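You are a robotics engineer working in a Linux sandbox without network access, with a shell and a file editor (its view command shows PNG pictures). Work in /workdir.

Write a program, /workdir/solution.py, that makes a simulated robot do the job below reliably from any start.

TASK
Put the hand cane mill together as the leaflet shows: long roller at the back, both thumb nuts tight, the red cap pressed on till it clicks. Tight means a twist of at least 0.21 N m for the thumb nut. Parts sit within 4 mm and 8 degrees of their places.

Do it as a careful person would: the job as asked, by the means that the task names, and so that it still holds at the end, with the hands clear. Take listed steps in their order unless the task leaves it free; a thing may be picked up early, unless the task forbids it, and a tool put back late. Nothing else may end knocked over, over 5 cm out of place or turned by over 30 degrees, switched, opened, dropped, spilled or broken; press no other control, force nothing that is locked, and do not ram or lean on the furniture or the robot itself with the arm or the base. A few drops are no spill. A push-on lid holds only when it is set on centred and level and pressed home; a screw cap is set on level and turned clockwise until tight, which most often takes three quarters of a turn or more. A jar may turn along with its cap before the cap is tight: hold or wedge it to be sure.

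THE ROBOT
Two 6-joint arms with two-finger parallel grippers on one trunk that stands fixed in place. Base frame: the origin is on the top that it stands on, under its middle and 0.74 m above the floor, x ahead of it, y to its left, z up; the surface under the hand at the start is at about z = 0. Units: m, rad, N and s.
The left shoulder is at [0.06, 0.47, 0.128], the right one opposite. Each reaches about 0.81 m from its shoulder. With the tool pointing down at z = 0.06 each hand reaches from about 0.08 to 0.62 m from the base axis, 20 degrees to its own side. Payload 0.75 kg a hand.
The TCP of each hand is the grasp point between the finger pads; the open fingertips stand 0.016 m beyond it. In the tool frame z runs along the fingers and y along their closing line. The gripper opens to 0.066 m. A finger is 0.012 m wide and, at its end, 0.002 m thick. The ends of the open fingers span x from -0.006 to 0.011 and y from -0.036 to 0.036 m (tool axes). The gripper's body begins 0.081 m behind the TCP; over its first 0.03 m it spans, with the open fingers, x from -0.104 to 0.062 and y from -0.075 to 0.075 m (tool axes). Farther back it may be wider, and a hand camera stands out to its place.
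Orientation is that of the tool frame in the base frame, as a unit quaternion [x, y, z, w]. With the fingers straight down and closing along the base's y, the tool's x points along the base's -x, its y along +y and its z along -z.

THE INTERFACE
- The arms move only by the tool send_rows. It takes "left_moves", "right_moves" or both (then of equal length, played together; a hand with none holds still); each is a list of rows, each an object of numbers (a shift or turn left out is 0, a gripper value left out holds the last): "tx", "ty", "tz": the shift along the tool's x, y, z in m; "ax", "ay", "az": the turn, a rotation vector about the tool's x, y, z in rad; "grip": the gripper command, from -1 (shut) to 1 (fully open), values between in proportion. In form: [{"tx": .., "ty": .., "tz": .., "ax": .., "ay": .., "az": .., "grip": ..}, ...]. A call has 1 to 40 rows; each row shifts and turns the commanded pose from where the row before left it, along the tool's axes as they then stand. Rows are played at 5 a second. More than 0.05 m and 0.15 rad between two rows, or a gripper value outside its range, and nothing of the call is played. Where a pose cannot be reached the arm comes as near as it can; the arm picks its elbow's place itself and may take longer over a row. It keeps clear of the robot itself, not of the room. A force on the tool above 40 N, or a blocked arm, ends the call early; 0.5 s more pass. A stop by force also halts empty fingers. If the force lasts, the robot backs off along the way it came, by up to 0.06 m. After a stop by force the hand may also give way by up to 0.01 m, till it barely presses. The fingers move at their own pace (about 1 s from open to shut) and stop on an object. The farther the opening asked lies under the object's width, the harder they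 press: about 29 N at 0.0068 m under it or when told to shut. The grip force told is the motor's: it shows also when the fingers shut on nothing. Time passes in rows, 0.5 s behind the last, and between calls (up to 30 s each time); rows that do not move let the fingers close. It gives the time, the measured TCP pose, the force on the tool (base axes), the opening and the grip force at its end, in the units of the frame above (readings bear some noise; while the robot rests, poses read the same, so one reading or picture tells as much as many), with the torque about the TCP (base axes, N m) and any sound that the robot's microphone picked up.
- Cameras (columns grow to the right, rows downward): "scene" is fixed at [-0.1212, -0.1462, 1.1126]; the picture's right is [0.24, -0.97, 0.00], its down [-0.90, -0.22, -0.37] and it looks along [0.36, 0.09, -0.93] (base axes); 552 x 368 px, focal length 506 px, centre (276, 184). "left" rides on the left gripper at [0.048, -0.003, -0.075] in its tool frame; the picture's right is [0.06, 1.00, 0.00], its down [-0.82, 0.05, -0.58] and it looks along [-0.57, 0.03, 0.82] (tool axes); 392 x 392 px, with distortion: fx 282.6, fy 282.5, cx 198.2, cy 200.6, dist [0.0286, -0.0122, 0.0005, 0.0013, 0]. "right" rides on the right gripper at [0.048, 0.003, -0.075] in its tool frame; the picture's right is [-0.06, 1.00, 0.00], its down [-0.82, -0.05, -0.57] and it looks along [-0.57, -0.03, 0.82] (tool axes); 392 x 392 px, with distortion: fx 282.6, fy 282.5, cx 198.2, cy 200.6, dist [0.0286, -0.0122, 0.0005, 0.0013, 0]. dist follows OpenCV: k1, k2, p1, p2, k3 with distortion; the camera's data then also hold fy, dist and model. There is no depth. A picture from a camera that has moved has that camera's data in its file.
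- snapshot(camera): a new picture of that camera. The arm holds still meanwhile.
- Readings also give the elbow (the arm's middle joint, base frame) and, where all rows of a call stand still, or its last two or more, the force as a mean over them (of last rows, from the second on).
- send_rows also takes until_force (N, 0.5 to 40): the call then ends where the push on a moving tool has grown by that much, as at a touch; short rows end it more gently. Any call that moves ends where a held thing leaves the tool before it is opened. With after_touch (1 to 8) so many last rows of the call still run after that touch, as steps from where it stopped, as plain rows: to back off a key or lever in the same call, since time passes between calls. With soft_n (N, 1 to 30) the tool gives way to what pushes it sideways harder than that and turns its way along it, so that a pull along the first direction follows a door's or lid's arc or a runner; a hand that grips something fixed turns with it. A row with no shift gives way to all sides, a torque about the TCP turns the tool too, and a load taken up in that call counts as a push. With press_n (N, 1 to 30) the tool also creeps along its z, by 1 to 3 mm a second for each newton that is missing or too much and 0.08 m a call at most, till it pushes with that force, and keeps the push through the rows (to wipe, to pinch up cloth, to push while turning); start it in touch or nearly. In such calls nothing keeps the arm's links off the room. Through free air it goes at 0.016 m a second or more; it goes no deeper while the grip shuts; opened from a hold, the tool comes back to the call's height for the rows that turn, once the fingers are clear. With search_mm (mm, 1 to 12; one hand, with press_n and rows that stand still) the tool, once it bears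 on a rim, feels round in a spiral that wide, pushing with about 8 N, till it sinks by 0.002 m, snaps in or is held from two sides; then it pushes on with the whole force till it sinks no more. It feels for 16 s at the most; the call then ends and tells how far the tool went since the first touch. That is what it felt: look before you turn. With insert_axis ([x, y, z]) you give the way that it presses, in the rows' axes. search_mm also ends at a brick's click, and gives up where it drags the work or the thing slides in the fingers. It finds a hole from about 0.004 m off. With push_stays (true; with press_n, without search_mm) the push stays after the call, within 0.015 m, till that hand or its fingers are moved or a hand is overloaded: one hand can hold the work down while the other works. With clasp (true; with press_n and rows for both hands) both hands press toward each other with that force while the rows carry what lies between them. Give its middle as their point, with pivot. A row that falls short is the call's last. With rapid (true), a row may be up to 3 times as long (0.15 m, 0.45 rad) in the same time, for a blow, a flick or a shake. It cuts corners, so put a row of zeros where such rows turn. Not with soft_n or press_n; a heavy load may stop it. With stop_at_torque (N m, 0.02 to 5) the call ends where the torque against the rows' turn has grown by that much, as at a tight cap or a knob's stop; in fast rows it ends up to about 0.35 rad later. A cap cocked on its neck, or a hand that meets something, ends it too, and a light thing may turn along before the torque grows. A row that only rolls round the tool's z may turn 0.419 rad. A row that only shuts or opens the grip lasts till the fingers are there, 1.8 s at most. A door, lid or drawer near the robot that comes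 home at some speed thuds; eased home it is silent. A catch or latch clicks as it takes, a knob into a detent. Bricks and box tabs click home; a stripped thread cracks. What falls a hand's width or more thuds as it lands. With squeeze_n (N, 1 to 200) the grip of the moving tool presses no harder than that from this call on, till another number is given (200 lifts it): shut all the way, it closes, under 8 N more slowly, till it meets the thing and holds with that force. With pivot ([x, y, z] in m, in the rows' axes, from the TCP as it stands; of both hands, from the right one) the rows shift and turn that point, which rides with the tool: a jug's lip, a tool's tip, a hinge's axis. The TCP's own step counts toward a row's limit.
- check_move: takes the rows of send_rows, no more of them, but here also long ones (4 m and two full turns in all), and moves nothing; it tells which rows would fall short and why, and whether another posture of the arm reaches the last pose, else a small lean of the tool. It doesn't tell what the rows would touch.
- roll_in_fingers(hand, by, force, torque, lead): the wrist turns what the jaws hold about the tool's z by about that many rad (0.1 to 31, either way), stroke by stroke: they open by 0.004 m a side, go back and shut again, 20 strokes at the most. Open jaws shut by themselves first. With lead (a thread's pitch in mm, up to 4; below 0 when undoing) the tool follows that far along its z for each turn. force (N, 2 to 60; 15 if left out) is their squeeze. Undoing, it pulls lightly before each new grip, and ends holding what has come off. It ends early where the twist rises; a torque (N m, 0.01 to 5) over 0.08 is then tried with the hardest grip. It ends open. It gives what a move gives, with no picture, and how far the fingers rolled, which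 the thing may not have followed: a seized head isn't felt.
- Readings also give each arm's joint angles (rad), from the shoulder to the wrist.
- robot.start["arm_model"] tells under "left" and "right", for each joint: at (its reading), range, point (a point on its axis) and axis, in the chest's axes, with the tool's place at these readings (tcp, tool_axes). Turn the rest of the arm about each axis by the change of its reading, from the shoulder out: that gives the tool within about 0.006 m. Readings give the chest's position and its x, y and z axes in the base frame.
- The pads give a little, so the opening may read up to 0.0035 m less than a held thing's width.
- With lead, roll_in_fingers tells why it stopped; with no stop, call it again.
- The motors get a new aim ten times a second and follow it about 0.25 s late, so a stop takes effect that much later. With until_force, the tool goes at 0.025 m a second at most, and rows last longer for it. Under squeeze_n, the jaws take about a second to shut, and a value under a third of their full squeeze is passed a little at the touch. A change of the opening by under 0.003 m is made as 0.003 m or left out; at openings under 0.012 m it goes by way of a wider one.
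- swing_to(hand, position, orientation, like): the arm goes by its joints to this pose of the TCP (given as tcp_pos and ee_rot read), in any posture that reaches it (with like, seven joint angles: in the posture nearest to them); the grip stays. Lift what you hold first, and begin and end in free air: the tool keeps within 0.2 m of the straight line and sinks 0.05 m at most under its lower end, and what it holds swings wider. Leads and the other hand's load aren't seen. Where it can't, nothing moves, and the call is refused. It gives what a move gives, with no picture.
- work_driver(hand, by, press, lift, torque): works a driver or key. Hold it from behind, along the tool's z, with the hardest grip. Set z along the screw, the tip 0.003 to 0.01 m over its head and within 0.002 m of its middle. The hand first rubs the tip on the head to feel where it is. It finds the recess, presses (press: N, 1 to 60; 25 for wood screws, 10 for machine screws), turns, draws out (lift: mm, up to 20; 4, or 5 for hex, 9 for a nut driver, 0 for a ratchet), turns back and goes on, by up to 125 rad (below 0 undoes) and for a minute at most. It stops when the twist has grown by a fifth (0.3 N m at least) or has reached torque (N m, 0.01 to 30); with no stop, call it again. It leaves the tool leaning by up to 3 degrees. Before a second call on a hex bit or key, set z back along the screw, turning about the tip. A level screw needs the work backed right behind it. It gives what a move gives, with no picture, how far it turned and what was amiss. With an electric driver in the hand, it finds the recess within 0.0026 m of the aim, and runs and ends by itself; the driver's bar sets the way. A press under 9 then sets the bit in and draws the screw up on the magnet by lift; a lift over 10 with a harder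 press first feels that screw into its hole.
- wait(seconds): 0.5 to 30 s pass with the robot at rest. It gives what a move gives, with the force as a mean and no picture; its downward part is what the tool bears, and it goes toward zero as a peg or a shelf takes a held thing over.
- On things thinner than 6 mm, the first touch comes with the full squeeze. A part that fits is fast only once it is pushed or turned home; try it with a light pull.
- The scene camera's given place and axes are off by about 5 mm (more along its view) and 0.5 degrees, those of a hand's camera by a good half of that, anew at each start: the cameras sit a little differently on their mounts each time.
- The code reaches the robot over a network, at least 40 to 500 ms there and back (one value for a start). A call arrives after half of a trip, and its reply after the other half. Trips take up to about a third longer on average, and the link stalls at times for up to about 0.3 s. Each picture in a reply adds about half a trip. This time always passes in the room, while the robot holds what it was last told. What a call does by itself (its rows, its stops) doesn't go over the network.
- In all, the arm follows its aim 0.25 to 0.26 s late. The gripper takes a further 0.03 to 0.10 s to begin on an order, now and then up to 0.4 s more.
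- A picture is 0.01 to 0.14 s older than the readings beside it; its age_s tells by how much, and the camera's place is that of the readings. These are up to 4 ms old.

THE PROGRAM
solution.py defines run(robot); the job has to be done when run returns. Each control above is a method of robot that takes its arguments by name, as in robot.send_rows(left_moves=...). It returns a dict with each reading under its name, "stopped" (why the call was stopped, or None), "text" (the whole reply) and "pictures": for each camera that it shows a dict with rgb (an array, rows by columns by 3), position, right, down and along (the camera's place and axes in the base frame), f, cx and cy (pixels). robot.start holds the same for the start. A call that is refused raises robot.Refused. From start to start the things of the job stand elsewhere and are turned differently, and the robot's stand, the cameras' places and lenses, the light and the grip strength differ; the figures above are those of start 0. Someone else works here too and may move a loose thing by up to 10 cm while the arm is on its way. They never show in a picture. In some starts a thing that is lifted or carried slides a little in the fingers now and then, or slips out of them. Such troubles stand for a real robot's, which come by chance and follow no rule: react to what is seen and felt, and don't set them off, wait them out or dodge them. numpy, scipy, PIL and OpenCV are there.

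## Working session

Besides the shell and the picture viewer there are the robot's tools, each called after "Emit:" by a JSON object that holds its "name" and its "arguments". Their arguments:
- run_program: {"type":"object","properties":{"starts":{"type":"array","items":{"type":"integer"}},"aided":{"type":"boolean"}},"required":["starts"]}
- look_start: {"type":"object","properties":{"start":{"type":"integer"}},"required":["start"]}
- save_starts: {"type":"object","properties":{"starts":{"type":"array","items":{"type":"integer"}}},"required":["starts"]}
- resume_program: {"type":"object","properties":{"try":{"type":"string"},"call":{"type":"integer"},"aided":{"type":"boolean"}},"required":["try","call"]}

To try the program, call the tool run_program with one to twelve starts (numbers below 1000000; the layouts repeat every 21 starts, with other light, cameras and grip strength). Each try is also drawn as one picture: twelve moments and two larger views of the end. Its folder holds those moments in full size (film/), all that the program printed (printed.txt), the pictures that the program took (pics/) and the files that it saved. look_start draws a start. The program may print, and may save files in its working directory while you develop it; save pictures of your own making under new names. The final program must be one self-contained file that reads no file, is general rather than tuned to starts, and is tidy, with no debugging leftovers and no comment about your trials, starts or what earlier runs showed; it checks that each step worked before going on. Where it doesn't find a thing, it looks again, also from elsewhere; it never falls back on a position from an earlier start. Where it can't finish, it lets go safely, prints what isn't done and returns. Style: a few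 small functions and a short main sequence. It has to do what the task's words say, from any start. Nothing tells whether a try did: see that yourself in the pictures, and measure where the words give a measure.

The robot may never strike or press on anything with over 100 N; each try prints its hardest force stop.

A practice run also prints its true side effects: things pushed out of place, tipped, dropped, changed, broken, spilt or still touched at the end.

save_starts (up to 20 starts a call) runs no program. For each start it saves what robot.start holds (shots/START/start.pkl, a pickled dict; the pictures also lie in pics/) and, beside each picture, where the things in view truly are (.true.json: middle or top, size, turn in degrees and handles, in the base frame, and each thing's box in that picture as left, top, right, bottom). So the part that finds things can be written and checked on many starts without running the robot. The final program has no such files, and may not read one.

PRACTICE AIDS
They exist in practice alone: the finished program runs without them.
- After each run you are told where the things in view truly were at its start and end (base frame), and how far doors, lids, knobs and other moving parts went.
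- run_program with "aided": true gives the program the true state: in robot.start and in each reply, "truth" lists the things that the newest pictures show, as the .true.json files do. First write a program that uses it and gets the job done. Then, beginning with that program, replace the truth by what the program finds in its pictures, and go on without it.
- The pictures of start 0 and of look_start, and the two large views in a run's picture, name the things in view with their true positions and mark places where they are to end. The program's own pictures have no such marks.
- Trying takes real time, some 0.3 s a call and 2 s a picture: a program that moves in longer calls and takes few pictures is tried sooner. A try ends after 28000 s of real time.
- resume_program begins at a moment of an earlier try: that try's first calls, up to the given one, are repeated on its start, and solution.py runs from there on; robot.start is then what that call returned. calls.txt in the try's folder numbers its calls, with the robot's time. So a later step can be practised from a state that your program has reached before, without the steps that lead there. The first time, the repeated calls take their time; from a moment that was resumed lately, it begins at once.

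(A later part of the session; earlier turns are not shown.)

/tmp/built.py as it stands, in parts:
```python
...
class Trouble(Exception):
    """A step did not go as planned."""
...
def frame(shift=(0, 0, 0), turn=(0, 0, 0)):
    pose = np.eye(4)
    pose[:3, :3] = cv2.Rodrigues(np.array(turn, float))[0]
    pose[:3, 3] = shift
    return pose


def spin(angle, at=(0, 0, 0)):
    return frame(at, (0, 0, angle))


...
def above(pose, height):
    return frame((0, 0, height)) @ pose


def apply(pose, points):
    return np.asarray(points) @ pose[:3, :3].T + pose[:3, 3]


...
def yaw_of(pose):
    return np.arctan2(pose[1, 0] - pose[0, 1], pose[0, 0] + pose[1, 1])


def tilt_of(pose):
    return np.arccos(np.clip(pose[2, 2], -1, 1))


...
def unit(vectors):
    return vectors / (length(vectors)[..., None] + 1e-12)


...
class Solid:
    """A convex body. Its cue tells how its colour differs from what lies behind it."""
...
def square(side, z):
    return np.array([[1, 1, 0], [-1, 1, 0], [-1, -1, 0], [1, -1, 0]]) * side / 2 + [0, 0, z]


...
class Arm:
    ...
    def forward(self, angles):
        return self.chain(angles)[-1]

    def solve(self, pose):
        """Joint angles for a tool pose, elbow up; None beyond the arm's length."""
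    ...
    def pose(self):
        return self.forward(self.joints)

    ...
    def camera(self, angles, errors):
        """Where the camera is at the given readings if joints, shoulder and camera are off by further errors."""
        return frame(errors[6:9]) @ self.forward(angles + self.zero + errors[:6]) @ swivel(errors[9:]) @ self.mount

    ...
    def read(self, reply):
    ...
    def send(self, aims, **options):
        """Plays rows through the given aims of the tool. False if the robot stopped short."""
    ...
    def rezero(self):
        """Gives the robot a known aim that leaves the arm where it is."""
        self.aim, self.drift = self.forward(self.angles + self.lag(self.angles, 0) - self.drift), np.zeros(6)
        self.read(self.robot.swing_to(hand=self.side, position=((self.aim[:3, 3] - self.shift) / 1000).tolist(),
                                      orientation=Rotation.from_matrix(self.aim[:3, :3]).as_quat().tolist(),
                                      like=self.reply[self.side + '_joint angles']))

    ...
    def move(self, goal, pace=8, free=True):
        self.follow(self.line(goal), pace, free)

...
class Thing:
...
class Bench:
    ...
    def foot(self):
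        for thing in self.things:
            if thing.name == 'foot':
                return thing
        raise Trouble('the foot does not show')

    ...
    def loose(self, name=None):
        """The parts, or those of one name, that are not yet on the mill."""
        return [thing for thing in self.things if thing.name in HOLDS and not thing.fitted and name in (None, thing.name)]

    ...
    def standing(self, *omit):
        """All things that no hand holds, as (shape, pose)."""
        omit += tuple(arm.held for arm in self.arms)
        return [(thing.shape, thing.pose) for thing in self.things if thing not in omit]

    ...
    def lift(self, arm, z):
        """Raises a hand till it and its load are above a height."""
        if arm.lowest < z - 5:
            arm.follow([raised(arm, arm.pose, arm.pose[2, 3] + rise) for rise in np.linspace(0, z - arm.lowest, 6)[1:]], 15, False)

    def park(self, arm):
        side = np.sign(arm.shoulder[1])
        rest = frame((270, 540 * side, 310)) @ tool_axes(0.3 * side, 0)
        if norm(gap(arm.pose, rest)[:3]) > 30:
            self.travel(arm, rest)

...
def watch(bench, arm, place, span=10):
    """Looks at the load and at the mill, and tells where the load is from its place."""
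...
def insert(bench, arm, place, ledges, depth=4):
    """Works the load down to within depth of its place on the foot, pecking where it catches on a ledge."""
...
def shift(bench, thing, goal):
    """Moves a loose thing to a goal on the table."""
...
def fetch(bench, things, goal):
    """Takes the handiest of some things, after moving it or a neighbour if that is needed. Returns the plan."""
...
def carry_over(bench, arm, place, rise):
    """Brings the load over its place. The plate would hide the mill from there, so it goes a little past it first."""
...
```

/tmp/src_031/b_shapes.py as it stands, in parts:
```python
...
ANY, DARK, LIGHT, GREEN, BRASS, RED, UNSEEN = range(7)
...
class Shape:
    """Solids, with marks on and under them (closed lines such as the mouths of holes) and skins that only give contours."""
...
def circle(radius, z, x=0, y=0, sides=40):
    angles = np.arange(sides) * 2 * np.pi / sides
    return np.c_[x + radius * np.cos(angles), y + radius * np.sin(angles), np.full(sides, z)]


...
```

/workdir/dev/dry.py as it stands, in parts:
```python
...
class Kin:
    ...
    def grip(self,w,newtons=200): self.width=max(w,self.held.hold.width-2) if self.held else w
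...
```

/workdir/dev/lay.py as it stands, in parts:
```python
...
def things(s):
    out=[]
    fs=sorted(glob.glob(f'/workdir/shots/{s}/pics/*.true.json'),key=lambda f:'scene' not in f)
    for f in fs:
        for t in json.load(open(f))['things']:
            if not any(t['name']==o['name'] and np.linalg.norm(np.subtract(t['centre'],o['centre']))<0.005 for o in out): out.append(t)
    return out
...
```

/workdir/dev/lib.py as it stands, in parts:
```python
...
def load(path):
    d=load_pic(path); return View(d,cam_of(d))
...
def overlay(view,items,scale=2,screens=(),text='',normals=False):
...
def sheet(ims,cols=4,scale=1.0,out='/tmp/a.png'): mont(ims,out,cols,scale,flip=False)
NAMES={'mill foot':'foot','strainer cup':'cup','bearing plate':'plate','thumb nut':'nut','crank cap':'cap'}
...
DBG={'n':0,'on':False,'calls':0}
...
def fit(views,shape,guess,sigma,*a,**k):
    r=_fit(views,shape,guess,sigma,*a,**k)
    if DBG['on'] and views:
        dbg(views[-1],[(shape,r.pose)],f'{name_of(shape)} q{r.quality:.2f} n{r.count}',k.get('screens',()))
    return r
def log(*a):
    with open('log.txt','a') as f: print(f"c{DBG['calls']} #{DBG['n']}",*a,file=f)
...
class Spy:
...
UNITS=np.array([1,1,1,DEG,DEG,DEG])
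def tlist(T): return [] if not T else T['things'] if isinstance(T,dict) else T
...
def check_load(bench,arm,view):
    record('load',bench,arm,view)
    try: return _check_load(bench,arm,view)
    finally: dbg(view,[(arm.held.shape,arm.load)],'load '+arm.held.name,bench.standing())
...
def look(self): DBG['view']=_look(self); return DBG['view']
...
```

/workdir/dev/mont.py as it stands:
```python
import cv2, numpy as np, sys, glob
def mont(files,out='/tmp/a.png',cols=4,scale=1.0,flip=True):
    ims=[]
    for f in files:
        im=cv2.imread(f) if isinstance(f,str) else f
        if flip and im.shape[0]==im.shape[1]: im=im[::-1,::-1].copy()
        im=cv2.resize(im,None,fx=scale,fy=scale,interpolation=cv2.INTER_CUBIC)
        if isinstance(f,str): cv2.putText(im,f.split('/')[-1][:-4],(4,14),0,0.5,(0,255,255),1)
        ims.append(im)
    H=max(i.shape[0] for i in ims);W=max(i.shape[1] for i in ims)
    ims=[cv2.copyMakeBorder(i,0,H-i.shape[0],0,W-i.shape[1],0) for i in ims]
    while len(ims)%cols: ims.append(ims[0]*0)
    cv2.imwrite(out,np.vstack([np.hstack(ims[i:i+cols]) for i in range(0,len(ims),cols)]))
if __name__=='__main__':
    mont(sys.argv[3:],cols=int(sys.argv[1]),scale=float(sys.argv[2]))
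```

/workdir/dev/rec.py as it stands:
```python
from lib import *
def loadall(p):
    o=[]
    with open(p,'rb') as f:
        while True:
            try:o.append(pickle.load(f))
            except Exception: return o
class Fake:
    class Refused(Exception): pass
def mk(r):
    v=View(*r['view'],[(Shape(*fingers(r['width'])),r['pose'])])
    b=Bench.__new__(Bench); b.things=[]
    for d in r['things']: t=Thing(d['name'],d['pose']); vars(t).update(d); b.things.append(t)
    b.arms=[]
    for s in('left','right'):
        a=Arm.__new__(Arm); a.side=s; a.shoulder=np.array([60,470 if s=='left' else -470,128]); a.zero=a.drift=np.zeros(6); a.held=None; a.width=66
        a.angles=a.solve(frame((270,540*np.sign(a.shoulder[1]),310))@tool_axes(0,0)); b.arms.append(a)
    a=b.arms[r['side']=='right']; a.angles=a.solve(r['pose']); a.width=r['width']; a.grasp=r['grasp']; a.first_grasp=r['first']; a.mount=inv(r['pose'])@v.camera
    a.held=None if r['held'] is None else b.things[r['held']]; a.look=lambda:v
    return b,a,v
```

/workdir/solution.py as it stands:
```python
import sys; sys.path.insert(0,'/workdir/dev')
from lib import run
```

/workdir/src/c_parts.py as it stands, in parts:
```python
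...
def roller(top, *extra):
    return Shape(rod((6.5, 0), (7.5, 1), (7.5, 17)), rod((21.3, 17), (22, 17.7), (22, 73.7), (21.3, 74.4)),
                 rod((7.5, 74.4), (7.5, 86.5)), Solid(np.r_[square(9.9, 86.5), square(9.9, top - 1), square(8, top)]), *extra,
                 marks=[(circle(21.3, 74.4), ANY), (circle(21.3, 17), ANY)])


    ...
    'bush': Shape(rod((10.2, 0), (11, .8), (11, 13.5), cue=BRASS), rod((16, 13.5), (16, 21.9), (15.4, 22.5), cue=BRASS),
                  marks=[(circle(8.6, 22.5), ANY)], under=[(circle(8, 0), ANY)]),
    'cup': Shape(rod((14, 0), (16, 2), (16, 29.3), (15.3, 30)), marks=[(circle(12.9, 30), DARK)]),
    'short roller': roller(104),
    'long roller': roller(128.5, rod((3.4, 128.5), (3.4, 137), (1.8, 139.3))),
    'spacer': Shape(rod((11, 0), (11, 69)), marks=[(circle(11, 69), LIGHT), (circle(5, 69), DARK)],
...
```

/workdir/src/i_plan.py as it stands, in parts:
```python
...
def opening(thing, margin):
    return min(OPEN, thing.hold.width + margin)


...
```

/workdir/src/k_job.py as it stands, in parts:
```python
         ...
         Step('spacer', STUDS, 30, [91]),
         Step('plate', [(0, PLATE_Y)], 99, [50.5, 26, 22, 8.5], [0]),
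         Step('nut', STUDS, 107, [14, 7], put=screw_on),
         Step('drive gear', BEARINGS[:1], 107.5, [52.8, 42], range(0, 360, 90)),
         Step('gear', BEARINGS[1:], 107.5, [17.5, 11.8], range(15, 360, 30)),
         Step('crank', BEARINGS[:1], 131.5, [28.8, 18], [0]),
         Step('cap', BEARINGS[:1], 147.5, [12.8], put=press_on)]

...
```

```bash
cd /workdir && cp -r src /tmp/src_032 && python3 - <<'E'
import re
def sub(f,a,b):
    s=open(f).read(); assert a in s,(f,a); open(f,'w').write(s.replace(a,b))
sub('src/c_parts.py',"rod((7.5, 74.4), (7.5, 86.5)), Solid(np.r_[square(9.9, 86.5),","rod((7.5, 74.4), (7.5, 88.6)), Solid(np.r_[square(9.9, 88.6),")
sub('src/c_parts.py',"rod((3.4, 128.5), (3.4, 137), (1.8, 139.3))","rod((3.4, 128.5), (3.4, 137.7), (1.8, 140))")
sub('src/h_explore.py',"rod((3.4, 128.5), (3.4, 137), (1.8, 139.3))","rod((3.4, 128.5), (3.4, 137.7), (1.8, 140))")
sub('src/k_job.py',"99, [50.5, 26, 22, 8.5]","99, [50.5, 26, 22, 10.6]")
sub('src/k_job.py',"107.5, [52.8, 42]","109.7, [51.3, 39.8]")
sub('src/k_job.py',"107.5, [17.5, 11.8]","109.7, [15.3, 11.8]")
sub('src/k_job.py',"131.5, [28.8, 18]","133.7, [27.3, 15.8]")
sub('src/k_job.py',"147.5, [12.8]","150, [11]")
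E
cd dev; export OMP_NUM_THREADS=1 OPENBLAS_NUM_THREADS=1; cat > piv.py <<'E'
from rec import *
out=[]
for d in sorted(glob.glob('/workdir/runs/032_start*')):
    if not os.path.exists(d+'/views.pkl'): continue
    with open(d+'/views.pkl','rb') as f:
        while True:
            try: r=pickle.load(f)
            except Exception: break
            if r['kind']!='load' or r['held'] is None: continue
            name=r['things'][r['held']]['name']
            x=[x for x in tlist(r['truth']) if NAMES.get(x['name'],x['name'])==name]
            if not x: continue
            x=min(x,key=lambda x:norm(np.array(x['centre'])*1000-r['pose'][:3,3]))
            if norm(np.array(x['centre'])*1000-r['pose'][:3,3])>90: continue
            r['true']=x; r['run']=d[-2:]; r['name']=name; r['truth']=None
            out.append(r) if (name not in('gear','plate') or len(out)%4==0 or np.random.rand()<.3) else None
import collections
print(collections.Counter((r['name'],min(r['true']['tilt']//3*3,12)) for r in out))
pickle.dump(out,open('/tmp/loads.pkl','wb'))
E
python3 piv.py; ls -la /tmp/loads.pkl
```

```text
Counter({('bush', 0): 242, ('gear', 0): 112, ('short roller', 0): 93, ('plate', 0): 85, ('bush', 3): 81, ('spacer', 0): 67, ('drive gear', 0): 42, ('cup', 0): 36, ('long roller', 0): 34, ('nut', 0): 31, ('bush', 12): 30, ('bush', 6): 29, ('short roller', 3): 13, ('crank', 0): 12, ('bush', 9): 7, ('gear', 3): 5, ('spacer', 12): 4, ('short roller', 6): 3, ('spacer', 3): 3, ('long roller', 3): 2, ('plate', 3): 2, ('nut', 3): 1, ('cup', 3): 1, ('drive gear', 3): 1, ('crank', 3): 1, ('gear', 6): 1})
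-rw-r--r-- 1 agent agent 437757366 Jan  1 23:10 /tmp/loads.pkl
```

```bash
cd /workdir/dev; export OMP_NUM_THREADS=1 OPENBLAS_NUM_THREADS=1; python3 - <<'E'
from rec import *
R=pickle.load(open('/tmp/loads.pkl','rb'))
B=[r for r in R if r['name']=='bush']; pickle.dump(B,open('/tmp/loads_bush.pkl','wb'))
pickle.dump([r for r in R if r['name']!='bush'],open('/tmp/loads_other.pkl','wb'))
E
cat > piv2.py <<'E'
from rec import *
B=pickle.load(open('/tmp/loads_bush.pkl','rb'))
sel=[r for r in B if r['true']['tilt']>=4][::7]+[r for r in B if r['true']['tilt']<2][::25]
ims=[]
for r in sel:
    b,a,v=mk(r); th=a.held; pad=a.pose@frame(PAD); base=a.pose@a.first_grasp; qs=[]; P=[]
    for sw in range(-15,16,3):
        g=pad@frame(turn=(0,sw*DEG,0))@inv(pad)@base
        f=fit([v],th.shape,g,(1.2,.3,1.2,.01,.01,.03),pad,spans=(3,2,2),screens=b.standing()); qs.append(f.quality); P.append(f.pose)
    k=np.argmax(qs); s=gap(pad,P[k]@inv(base)@pad)/UNITS
    print(r['run'],r['call'],'true',r['true']['tilt'],'old',round(tilt_of(a.load)/DEG),'new',round(tilt_of(P[k])/DEG),(np.array(qs)*100).round().astype(int),s[[0,2,4]].round(1))
    if len(ims)<12 and r['true']['tilt']>=4: ims.append(overlay(v,[(th.shape,P[k])],3,text=f"{r['true']['tilt']}")[330:900,300:870])
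sheet(ims,4,0.8)
E
python3 piv2.py
```

```text
21 159 true 7 old 1 new 9 [29 27 33 38 49 52 70 71 72 60 64] [ 0.7 -0.3  8.9]
21 218 true 4 old 1 new 3 [33 39 35 39 47 56 61 73 62 58 40] [ 0.  -0.5  6. ]
21 561 true 8 old 1 new 6 [27 32 33 34 39 47 72 76 72 50 36] [-0.4 -0.6  6. ]
22 206 true 6 old 1 new 5 [28 29 35 36 50 62 68 73 71 42 36] [ 0.3 -1.1  6. ]
25 318 true 4 old 0 new 5 [29 32 33 35 39 45 71 80 72 54 40] [-0.  -0.1  6.1]
25 461 true 15 old 1 new 2 [62 63 74 77 79 81 72 69 65 64 65] [-0.3  0.1 -0.2]
25 510 true 18 old 1 new 0 [67 72 81 85 86 82 69 69 66 48 47] [-0.4  0.3 -2.9]
25 560 true 27 old 0 new 1 [43 50 53 57 93 84 78 68 58 50 43] [-1.2  2.7 -2.9]
26 222 true 4 old 0 new 8 [71 65 49 62 66 71 67 64 72 44 37] [ 0.  -1.2  8.9]
28 215 true 11 old 1 new 11 [22 24 24 29 37 42 43 44 49 73 66] [-0.4  1.2 12.2]
29 214 true 5 old 1 new 2 [18 23 31 41 45 69 71 52 63 49 35] [ 0.2 -0.7  3.1]
30 290 true 4 old 0 new 0 [30 40 58 67 77 79 47 39 32 26 20] [-0.3  0.6 -0.4]
31 248 true 4 old 1 new 3 [28 27 32 32 36 45 65 73 52 60 43] [-0.1 -0.6  6. ]
31 353 true 7 old 1 new 2 [58 31 36 46 48 56 75 73 69 57 43] [-0.1  0.2  3.3]
32 315 true 7 old 1 new 9 [83 84 84 78 70 78 74 76 77 77 83] [ 0.2  0.6 -9. ]
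32 371 true 22 old 2 new 2 [40 31 76 69 73 78 77 78 70 66 47] [-0.4  1.1  0. ]
32 414 true 20 old 0 new 0 [41 37 42 56 50 58 51 52 45 31 30] [-0.3  0.2 -0. ]
21 141 true 1 old 0 new 3 [40 42 46 49 58 68 69 59 57 53 49] [0.3 0.2 2.9]
22 141 true 0 old 0 new 0 [71 70 72 64 72 77 76 61 37 38 35] [-0.5 -0.3 -0.1]
25 198 true 1 old 0 new 2 [76 70 60 74 72 68 77 68 43 42 37] [-0.3 -0.9  2.8]
25 749 true 1 old 0 new 15 [75 62 62 67 67 62 70 60 44 36 35] [  0.8   0.  -15. ]
27 190 true 0 old 0 new 2 [29 42 46 57 69 76 70 59 59 44 43] [-0.1  0.9  0.1]
29 164 true 1 old 0 new 2 [45 42 40 47 67 62 77 70 68 51 40] [-0.   0.9  3. ]
30 166 true 0 old 0 new 0 [69 62 61 66 59 71 71 68 37 34 30] [-0.2 -0.3  0.1]
31 395 true 0 old 0 new 1 [44 51 54 60 68 76 73 64 26 27 21] [0.1 0.  0.1]
```

View /tmp/a.png

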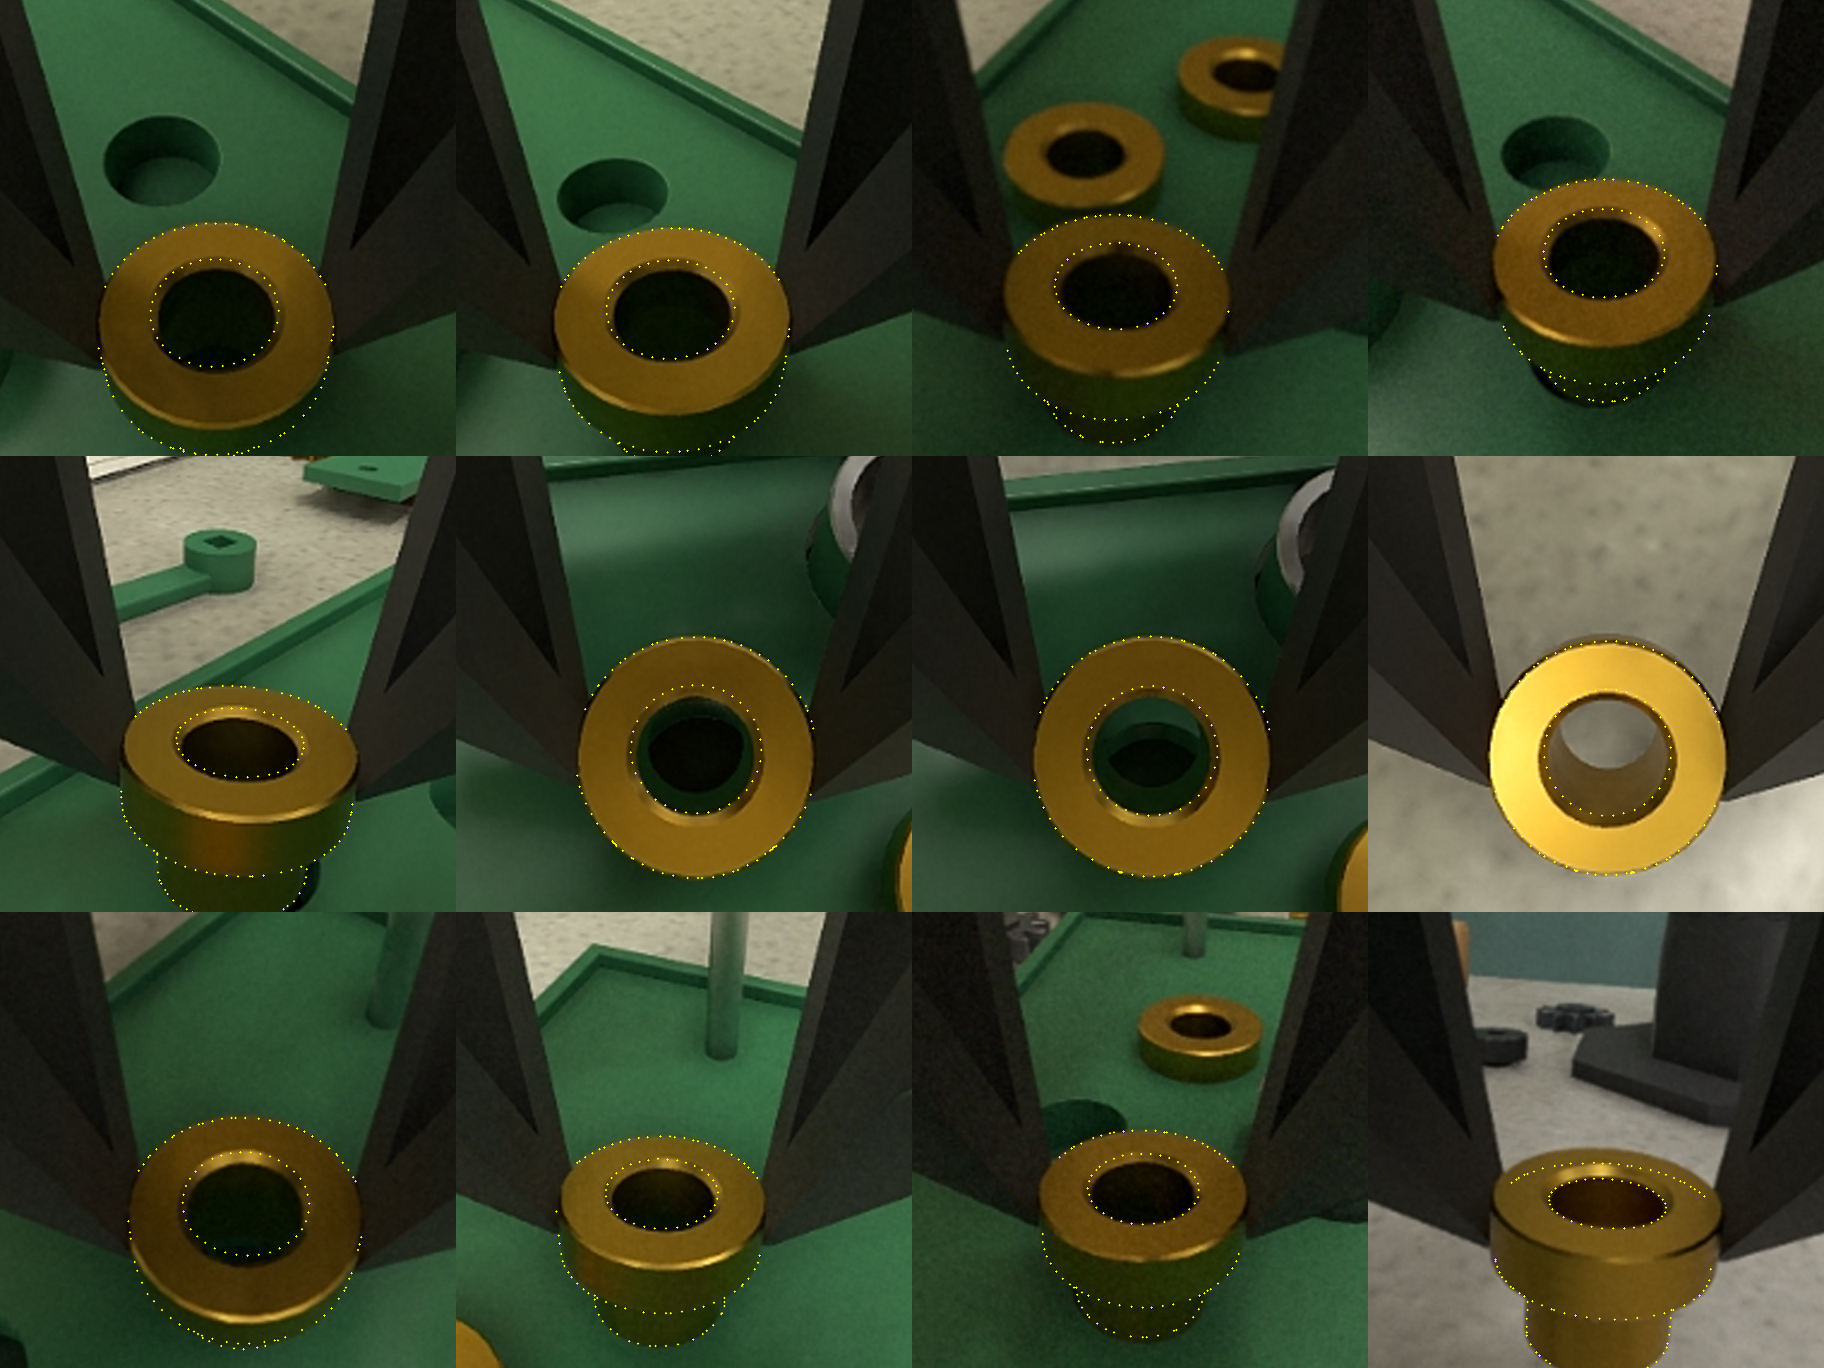

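```bash
cd /workdir/dev; export OMP_NUM_THREADS=1 OPENBLAS_NUM_THREADS=1; sed -n 1,99p ../src/b_shapes.py; cat > piv3.py <<'E'
from rec import *
B=pickle.load(open('/tmp/loads_bush.pkl','rb'))
sel=[r for r in B if r['true']['tilt']>=3][::3]+[r for r in B if r['true']['tilt']<2][::5]
S=SHAPES['bush'].solids
V={'old':SHAPES['bush'],
 'rim':Shape(*S,marks=[(circle(8.6,22.5),ANY),(circle(15.7,22.3),ANY)]),
 'rim2':Shape(*S,marks=[(circle(9.2,22.5),ANY),(circle(15.7,22.3),ANY)]),
 'rim3':Shape(*S,marks=[(circle(8.6,22),DARK),(circle(15.9,22),BRASS)]),
 'rim4':Shape(*S,marks=[(circle(9,22.5),DARK),(circle(15.9,22),LIGHT)]),
 'rim5':Shape(*S,marks=[(circle(15.9,22),LIGHT)]),
}
res={k:[] for k in V}
for r in sel:
    b,a,v=mk(r); pad=a.pose@frame(PAD); base=a.pose@a.first_grasp
    if a.load[:3,2]@unit(v.camera[:3,3]-a.load[:3,3])>np.cos(20*DEG): continue
    for k,sh in V.items():
        f=max((fit([v],sh,pad@frame(turn=(0,sw*DEG,0))@inv(pad)@base,(1.2,.3,1.2,.01,.15,.03),pad,spans=(4,3,2,2),screens=b.standing()) for sw in (-7,0,7)),key=lambda f:f.quality)
        res[k].append((r['true']['tilt'],tilt_of(f.pose)/DEG,f.quality))
for k,x in res.items():
    x=np.array(x); e=x[:,1]-x[:,0]; lo=x[:,0]<2
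    print(k,len(x),'flat: med',np.median(x[lo,1]).round(1),'p90',np.percentile(x[lo,1],90).round(1),'| tilted: bias',np.median(e[~lo]).round(1),'mad',np.median(abs(e[~lo])).round(1),'p90',np.percentile(abs(e[~lo]),90).round(1),'q',x[:,2].mean().round(2))
E
python3 piv3.py
```

```text
# ---------------------------------------------------------------- shapes

ANY, DARK, LIGHT, GREEN, BRASS, RED, UNSEEN = range(7)
COLOUR_STEPS = np.array([[0, 0, 0], [-.58, -.58, -.58], [.58, .58, .58], [-1, 1.2, -.2], [.8, .4, -1.2],
                         [1.2, -.8, -.4]], np.float32)


def bounds(points):
    middle = (points.min(0) + points.max(0)) / 2
    return middle, norm(points - middle, axis=1).max()


class Solid:
    """A convex body. Its cue tells how its colour differs from what lies behind it."""

    def __init__(self, points, cue=ANY):
        self.points, self.cue = np.array(points, float), cue
        hull = ConvexHull(self.points)
        self.planes = np.unique(hull.equations.round(5), axis=0)
        faces, edges = hull.equations[:, :3], []
        for i, k in itertools.product(range(len(faces)), range(3)):
            j = hull.neighbors[i, k]
            if j > i and faces[i] @ faces[j] < 0.9999:
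                a, b = self.points[np.delete(hull.simplices[i], k)]
                forward = np.cross(faces[i], faces[j]) @ (b - a) > 0
                edges.append([a, b, faces[i], faces[j]] if forward else [b, a, faces[i], faces[j]])
        self.edges = np.array(edges)
        self.middle, self.radius = bounds(self.points)

    def moved(self, pose):
        twin = copy.copy(self)
        twin.points, twin.middle, twin.planes = apply(pose, self.points), apply(pose, self.middle), self.planes @ inv(pose)
        twin.edges = self.edges @ pose[:3, :3].T + np.outer([1, 1, 0, 0], pose[:3, 3])
        return twin

    def contour(self, eye):
        """The edges that bound the body as seen from the eye, all running the same way round."""
        front = ((eye - self.edges[:, :1]) * self.edges[:, 2:]).sum(2) > 0
        return np.concatenate([self.edges[front[:, 0] & ~front[:, 1], :2],
                               self.edges[front[:, 1] & ~front[:, 0], 1::-1]])

    def hides(self, eye, points, pad):
        rate = self.planes[:, :3] @ (points - eye).T + 1e-9
        cross = (pad - self.planes @ np.r_[eye, 1])[:, None] / rate
        return np.where(rate < 0, cross, 0).max(0).clip(0) < np.where(rate > 0, cross, 1).min(0).clip(None, 1)

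    def distance(self, points):
        return (self.planes[:, :3] @ points.T + self.planes[:, 3:]).max(0)


class Shape:
    """Solids, with marks on and under them (closed lines such as the mouths of holes) and skins that only give contours."""

    def __init__(self, *solids, marks=(), under=(), skins=()):
        self.solids, self.marks, self.under, self.skins = solids, marks, under, skins
        self.drawn = [solid for solid in (*solids, *skins) if solid.cue != UNSEEN]
        self.points = np.vstack([solid.points for solid in solids])
        self.middle, self.radius = bounds(self.points)
        self.height, self.core = self.points[:, 2].max(), max(solids, key=lambda solid: solid.radius).middle

    @cached_property
    def cloud(self):
        """Points along all edges, a few millimetres apart."""
        points = np.vstack([np.linspace(a, b, int(norm(b - a) / 4) + 2)
                            for solid in self.solids for a, b in solid.edges[:, :2]])
        return points[np.unique(np.round(points / 3), axis=0, return_index=True)[1]]

    def hides(self, eye, points, pad):
        hidden, rays = np.zeros(len(points), bool), unit(points - eye)
        for solid in self.solids:
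            ahead = solid.middle - eye
            near = ~hidden & (ahead @ ahead - (rays @ ahead) ** 2 < (solid.radius + 1) ** 2)
            if near.any():
                hidden[near] = solid.hides(eye, points[near], pad)
        return hidden

    def distance(self, points):
        return np.min([solid.distance(points) for solid in self.solids], 0)

    def outline(self, eye, step):
        """Points on the edges that show from the eye, with their directions and cues."""
        lines = [(solid.contour(eye), solid.cue) for solid in self.drawn]
        solid_count = sum(len(ends) for ends, _ in lines)
        lines += [(np.stack([loop, np.roll(loop, -1, 0)], 1), cue) for loop, cue in (*self.marks, *self.under * int(eye[2] < 0))]
        ends = np.concatenate([ends for ends, _ in lines])
        cues = np.concatenate([np.full(len(ends), cue) for ends, cue in lines])
        run = ends[:, 1] - ends[:, 0]
        reached = np.cumsum(norm(run, axis=1))
        marks = np.arange(step / 2, reached[-1], step)
        i = np.searchsorted(reached, marks)
        along = unit(run[i])
        points = ends[i, 1] - along * (reached[i] - marks)[:, None]
        beside = points + 0.2 * unit(np.cross(points - eye, along))
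        inner = (i < solid_count) & self.hides(eye, 3 * beside - 2 * eye, 0)
        shown = ~self.hides(eye, np.where((i < solid_count)[:, None], beside, points), -0.1)
        return points[shown], along[shown], np.where(inner, ANY, cues[i])[shown]

old 74 flat: med 1.2 p90 4.1 | tilted: bias -1.7 mad 1.8 p90 3.3 q 0.73
rim 74 flat: med 1.1 p90 3.8 | tilted: bias -2.4 mad 2.5 p90 3.6 q 0.8
rim2 74 flat: med 0.8 p90 2.4 | tilted: bias 0.0 mad 0.4 p90 2.5 q 0.88
rim3 74 flat: med 1.9 p90 2.9 | tilted: bias -1.7 mad 1.8 p90 2.8 q 0.89
rim4 74 flat: med 1.7 p90 2.8 | tilted: bias -1.6 mad 1.6 p90 2.4 q 0.78
rim5 74 flat: med 1.8 p90 2.7 | tilted: bias -1.7 mad 1.8 p90 2.5 q 0.83
```

```bash
cd /workdir && python3 - <<'E'
def sub(f,a,b):
    s=open(f).read(); assert a in s,(f,a); open(f,'w').write(s.replace(a,b))
sub('src/c_parts.py',"marks=[(circle(8.6, 22.5), ANY)], under","marks=[(circle(9.2, 22.5), ANY), (circle(15.7, 22.3), ANY)], under")
E
cd dev; export OMP_NUM_THREADS=1 OPENBLAS_NUM_THREADS=1; cat > piv4.py <<'E'
from rec import *
B=pickle.load(open('/tmp/loads_other.pkl','rb'))
B+=pickle.load(open('/tmp/loads_bush.pkl','rb'))[::4]
res={}
for r in B:
    if r['true']['tilt']>10: continue
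    b,a,v=mk(r); pad=a.pose@frame(PAD); base=a.pose@a.first_grasp; sh=a.held.shape
    if a.load[:3,2]@unit(v.camera[:3,3]-a.load[:3,3])>np.cos(20*DEG) or tilt_of(a.load)>.3: continue
    f0=fit([v],sh,base,(1.2,.3,1.2,.01,.03,.03),pad,spans=(4,3,2,2),screens=b.standing())
    f1=fit([v],sh,base,(1.2,.3,1.2,.01,.1,.03),pad,spans=(4,3,2,2),screens=b.standing())
    f2=max([f1]+[fit([v],sh,base,(1.2,.3,1.2,.01,.1,.03),pad,start=pad@frame(turn=(0,sw*DEG,0))@inv(pad)@base,spans=(4,3,2,2),screens=b.standing()) for sw in (-7,7)],key=lambda f:f.quality-.03*(f is not f1))
    res.setdefault(r['name'],[]).append((r['true']['tilt'],*[tilt_of(f.pose)/DEG for f in(f0,f1,f2)],f0.quality,f2.quality))
for k,x in res.items():
    x=np.array(x); lo=x[:,0]<2; e=abs(x[:,1:4]-x[:,:1])
    print(k,len(x),'flat p50',np.median(e[lo],0).round(1),'p95',np.percentile(e[lo],95,0).round(1),'| tilted',(~lo).sum(),*([np.median(e[~lo],0).round(1),np.percentile(e[~lo],90,0).round(1)] if (~lo).any() else []),'q',x[:,4:].mean(0).round(2))
E
python3 piv4.py
```

```text
cup 34 flat p50 [0.4 0.5 0.5] p95 [0.8 2.1 2.4] | tilted 0 q [0.87 0.88]
short roller 80 flat p50 [0.7 0.7 0.8] p95 [1.3 1.4 1.7] | tilted 34 [1.3 1.3 1.3] [2.2 2.4 1.7] q [0.72 0.76]
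gear 118 flat p50 [0.3 0.4 0.4] p95 [1.1 1.1 1.1] | tilted 8 [1.1 0.2 0.2] [1.6 0.7 0.7] q [0.86 0.86]
long roller 24 flat p50 [0.5 0.6 0.6] p95 [0.9 0.9 1.1] | tilted 7 [1.3 1.3 1.3] [1.9 1.9 1.9] q [0.76 0.76]
spacer 40 flat p50 [0.6 0.6 0.6] p95 [1.4 2.2 1.7] | tilted 3 [1.4 1.1 1.1] [1.4 1.2 1.2] q [0.69 0.72]
plate 81 flat p50 [0.3 0.3 0.3] p95 [0.8 0.8 0.7] | tilted 9 [0.3 0.3 0.2] [2.3 0.7 0.5] q [0.74 0.76]
nut 32 flat p50 [0.4 1.1 1.2] p95 [1.1 1.9 2. ] | tilted 4 [1.2 1.  1. ] [2.4 1.6 1.6] q [0.69 0.72]
drive gear 43 flat p50 [0.5 0.4 0.4] p95 [0.8 0.8 0.8] | tilted 8 [1.6 0.2 0.2] [1.7 1.  1. ] q [0.87 0.88]
crank 13 flat p50 [0.3 0.2 0.3] p95 [0.8 0.7 0.7] | tilted 3 [1.1 0.9 0.9] [1.2 0.9 0.9] q [0.73 0.75]
bush 87 flat p50 [0.4 0.6 0.5] p95 [1.9 3.3 2.6] | tilted 38 [2.5 1.7 0.5] [4.4 3.2 2.6] q [0.85 0.88]
```

```bash
cd /workdir && ls runs/032_start21/state runs/032_start21/pics | head -40; cat runs/032_start21/pics/000_scene.json | head -30; cat dev/stiff.py | head -30; grep -h "PLAN bush" runs/032_start*/log.txt | awk '{print $5,$8}' | sort | uniq -c
```

```text
runs/032_start21/pics:
000_left.json
000_left.png
000_right.json
000_right.png
000_scene.json
000_scene.png
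001_left.json
001_left.png
003_right.json
003_right.png
009_scene.json
009_scene.png
012_left.json
012_left.png
014_left.json
014_left.png
016_left.json
016_left.png
019_left.json
019_left.png
022_left.json
022_left.png
024_left.json
024_left.png
028_left.json
028_left.png
031_left.json
031_left.png
033_left.json
033_left.png
036_left.json
036_left.png
038_left.json
038_left.png
040_left.json
040_left.png
043_left.json
043_left.png
045_left.json
{"position": [0.0571, -0.2026, 1.164], "right": [0.3601, -0.9329, 0.0], "down": [-0.9095, -0.3511, -0.2228], "along": [0.2078, 0.0802, -0.9749], "f": 480.7, "cx": 276.0, "cy": 184.0, "age_s": 0.1}from fr import *
for run in('031_start18','031_start3'):
    M=moves(run); X=[];Y=[]
    for a,b in zip(M,M[1:]):
        if b['call']==a['call']+1 and a['side']==b['side'] and not b['grip'] and b['force'][2]>6 and b['force'][2]-a['force'][2]>3:
            arm=b['arm']; P=arm.chain(b['q1']); tool=P[6][:3,3]
            def tau(m):
                out=[]
                for j in range(6):
                    ax=P[j][:3,:3]@AXES[j]; out.append(ax@(np.cross((tool-P[j][:3,3])/1000,m['force'])+m['torque']))
                return np.array(out)
            X.append(tau(b)-tau(a)); Y.append((b['q1']-b['aims'][-1])-(a['q1']-a['aims'][-1]))
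    X,Y=np.array(X),np.array(Y)
    print(run,len(X),[(round((X[:,j]@X[:,j])/(X[:,j]@Y[:,j]),1),round(np.corrcoef(X[:,j],Y[:,j])[0,1],2)) for j in range(6)])
     14 left 0
     22 left 12
      4 left 24
      1 left 36
     12 right 0
      2 right 12
      1 right 24
```

```bash
cd /workdir && cat > dev/exp_bush.py <<'E'
import sys; sys.path.insert(0,'/workdir/dev')
from lib import *
import lib
def which(robot):
    p=robot.start['pictures']['scene']['position']
    for d in glob.glob('/workdir/runs/032_start*'):
        if norm(np.array(json.load(open(d+'/pics/000_scene.json'))['position'])-p)<1e-3: return d
def fresh(robot):
    d=which(robot); f=min(glob.glob(d+'/state/*.pkl'),key=lambda s:int(s.split('/')[-1][:-4]))
    A,T=pickle.load(open(f,'rb')); b=Bench(robot)
    for a,v in zip(b.arms,A):
        for k in('zero','shift','shoulder','mount'): setattr(a,k,v[k])
        a.read(robot.start); a.aim=a.forward(a.angles); a.rezero()
    for v in T: t=Thing(v['name'],v['pose']); vars(t).update(v); b.things.append(t)
    for a in b.arms: b.lift(a,165)
    for a in b.arms: b.park(a)
    return b
def creep(self,poses,pace=3):
    here,aim,aims=self.joints,self.solve(self.aim),[]
    for pose in poses:
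        there=self.solve(pose); rows=int(norm((pose-self.forward(here))[:3,3])/pace)+1
        way=np.where(abs(there-here)>3e-4,np.sign(there-here),self.way)
        aim=aim+self.lag(there,way)-self.lag(here,self.way)
        aims+=[self.forward(aim+(there-here)*k/rows) for k in range(1,rows+1)]
        aim,here,self.way=aim+there-here,there,way
    if not self.send(aims+2*aims[-1:]): raise Trouble('stopped short')
Arm.creep=creep
def astray(arm,seat): return np.r_[(arm.load-seat)[:3,3],Rotation.from_matrix((arm.load@inv(seat))[:3,:3]).as_rotvec()]
def steered(arm,shift,turn=0):
    wrist=apply(arm.pose,-LINKS[5]); x,y,z=arm.load[:3,3]-wrist
    return frame(wrist,((turn*x-shift[1])/z,(shift[0]+turn*y)/z,turn))@frame(-wrist)@arm.pose
def sink(arm,seat,height,shift):
    goal=steered(arm,shift); goal=above(goal,min(-0.3,seat[2,3]+height-(goal@arm.grasp)[2,3]))
    arm.creep([goal]); at=astray(arm,seat)
    return at,arm.load[2,3]-(goal@arm.grasp)[2,3]
def axes(arm):
    y=unit(arm.pose[:2,1]); return np.array([[-y[1],y[0]],y])
def T(arm):
    L=[x for x in tlist(DBG.get('truth')) if NAMES.get(x['name'],x['name'])==arm.held.name]
    if not L: return ''
    x=min(L,key=lambda x:norm(np.array(x['centre'])*1000-arm.pose[:3,3])); return f"T z{x['centre'][2]*1000:.0f} t{x['tilt']}"
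def show(tag,arm,at,*k): log(' ',tag,axes(arm)@at[:2],round(at[2],1),'F',arm.force,*k,T(arm))
def regrip(b,arm,grasp0,place):
    seat=b.foot.pose@place
    arm.grip(opening(arm.held,6)); arm.grasp=arm.first_grasp=grasp0
    arm.move(above(seat,2)@inv(grasp0),3,False); arm.move(seat@inv(grasp0),3); arm.grip(0)
    arm.move(above(arm.pose,26),6,False); check_load(b,arm,arm.look()); arm.first_grasp=arm.grasp
def trial(b,arm,place,ledge,method,err,grasp0):
    arm.move(above(b.foot.pose@place,ledge+12)@inv(arm.grasp),6)
    watch(b,arm,place,12); seat=b.foot.pose@place; at=astray(arm,seat); show('top',arm,at)
    if norm(at[:2])>4: arm.move(above(seat,ledge+12)@inv(arm.grasp),3); at=astray(arm,seat)
    spot=err@axes(arm)
    for h in(6.5,3): at,lag=sink(arm,seat,ledge+h,spot-at[:2]); show('air',arm,at,round(lag,1))
    watch(b,arm,place,6); seat=b.foot.pose@place; at=astray(arm,seat); show('seen',arm,at)
    f0=arm.force[2]; total=0; used=0
    while at[2]>ledge-3.5:
        at,lag=sink(arm,seat,at[2]-1.1,(spot-at[:2])*(at[2]>ledge+.5)); total+=lag; show('step',arm,at,round(total,1),round(arm.force[2]-f0,1))
        if total+(arm.force[2]-f0)/2.5>2.6:
            if used>=3: break
            used+=1; before=at[2]
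            if method=='builtin':
                arm.read(arm.robot.send_rows(**{arm.side+'_moves':[{}]*5},press_n=8,search_mm=4,insert_axis=(-arm.pose[2,:3]).tolist()))
                arm.rezero(); at=astray(arm,seat); show('search',arm,at); break
            if method=='lines':
                x=(0,1.4,-1.4)[used-1]; P=[(0,2.5),(x,2.5),(x,0),(x,-2.5),(0,-2.5),(0,0)]
            else:
                r=(1.2,2.2,3)[used-1]; P=[*circle(r,0,sides=8)[:,:2],(r,0),(0,0)]
            base=spot-at[:2] if method=='linesx' else 0
            arm.creep([steered(arm,np.array(p)@axes(arm)+base) for p in P],1.3); at=astray(arm,seat); total-=before-at[2]; show('wiggle',arm,at,round(total,1),round(arm.force[2]-f0,1))
            if total+(arm.force[2]-f0)/2.5>2.6: total=2.6-(arm.force[2]-f0)/2.5-1.2
    ok=at[2]<ledge-3.5
    if ok and at[2]>1:
        at,lag=sink(arm,seat,-0.5,(0,0)); show('home',arm,at,round(lag,1)); ok=at[2]<3
    log('TRIAL',method,err,'ok' if ok else 'FAIL','wiggles',used,T(arm))
    if not ok:
        flat=frame((np.sign(place[0,3]+1e-3)*(75 if abs(place[0,3])>5 else 22),0 if abs(place[0,3])>5 else 35,30))@spin(yaw_of(place))
        arm.move(above(arm.pose,10),3,False); arm.move(above(b.foot.pose@flat,8)@inv(arm.grasp),6); arm.move(above(b.foot.pose@flat,0)@inv(arm.grasp),3,False)
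        regrip(b,arm,grasp0,flat)
    else: regrip(b,arm,grasp0,place)
def main(robot):
    b=fresh(robot); step=STEPS[1]; rng=np.random.default_rng(int(abs(b.foot.pose[0,3])*100))
    plan=fetch(b,b.loose('bush'),Goal(partial(seats_for,b,step),28)); arm=plan.arm; place=inv(b.foot.pose)@plan.seat
    carry_over(b,arm,place,25); grasp0=plan.grasp; log('PLACE',place[:3,3],'reach',norm(arm.pose[:2,3]-arm.shoulder[:2]),'joints',arm.joints)
    for k in range(18):
        a=rng.uniform(0,6.28); err=(0,1.5,2.3)[k//3%3]*np.array([np.cos(a),np.sin(a)])
        log('== trial',k,f"t{DBG['time']:.0f}")
        try: trial(b,arm,place,13.5,('lines','circles','builtin')[k%3],err,grasp0)
        except Trouble as t:
            log('TROUBLE',t)
            if not arm.holding: break
def run(robot):
    try: main(Spy(robot))
    except Exception:
        import traceback; log('CRASH',traceback.format_exc())
E
printf "import sys; sys.path.insert(0,'/workdir/dev')\nfrom exp_bush import run\n" > solution.py; python3 -c "import solution"
```

```text
(no output)
```

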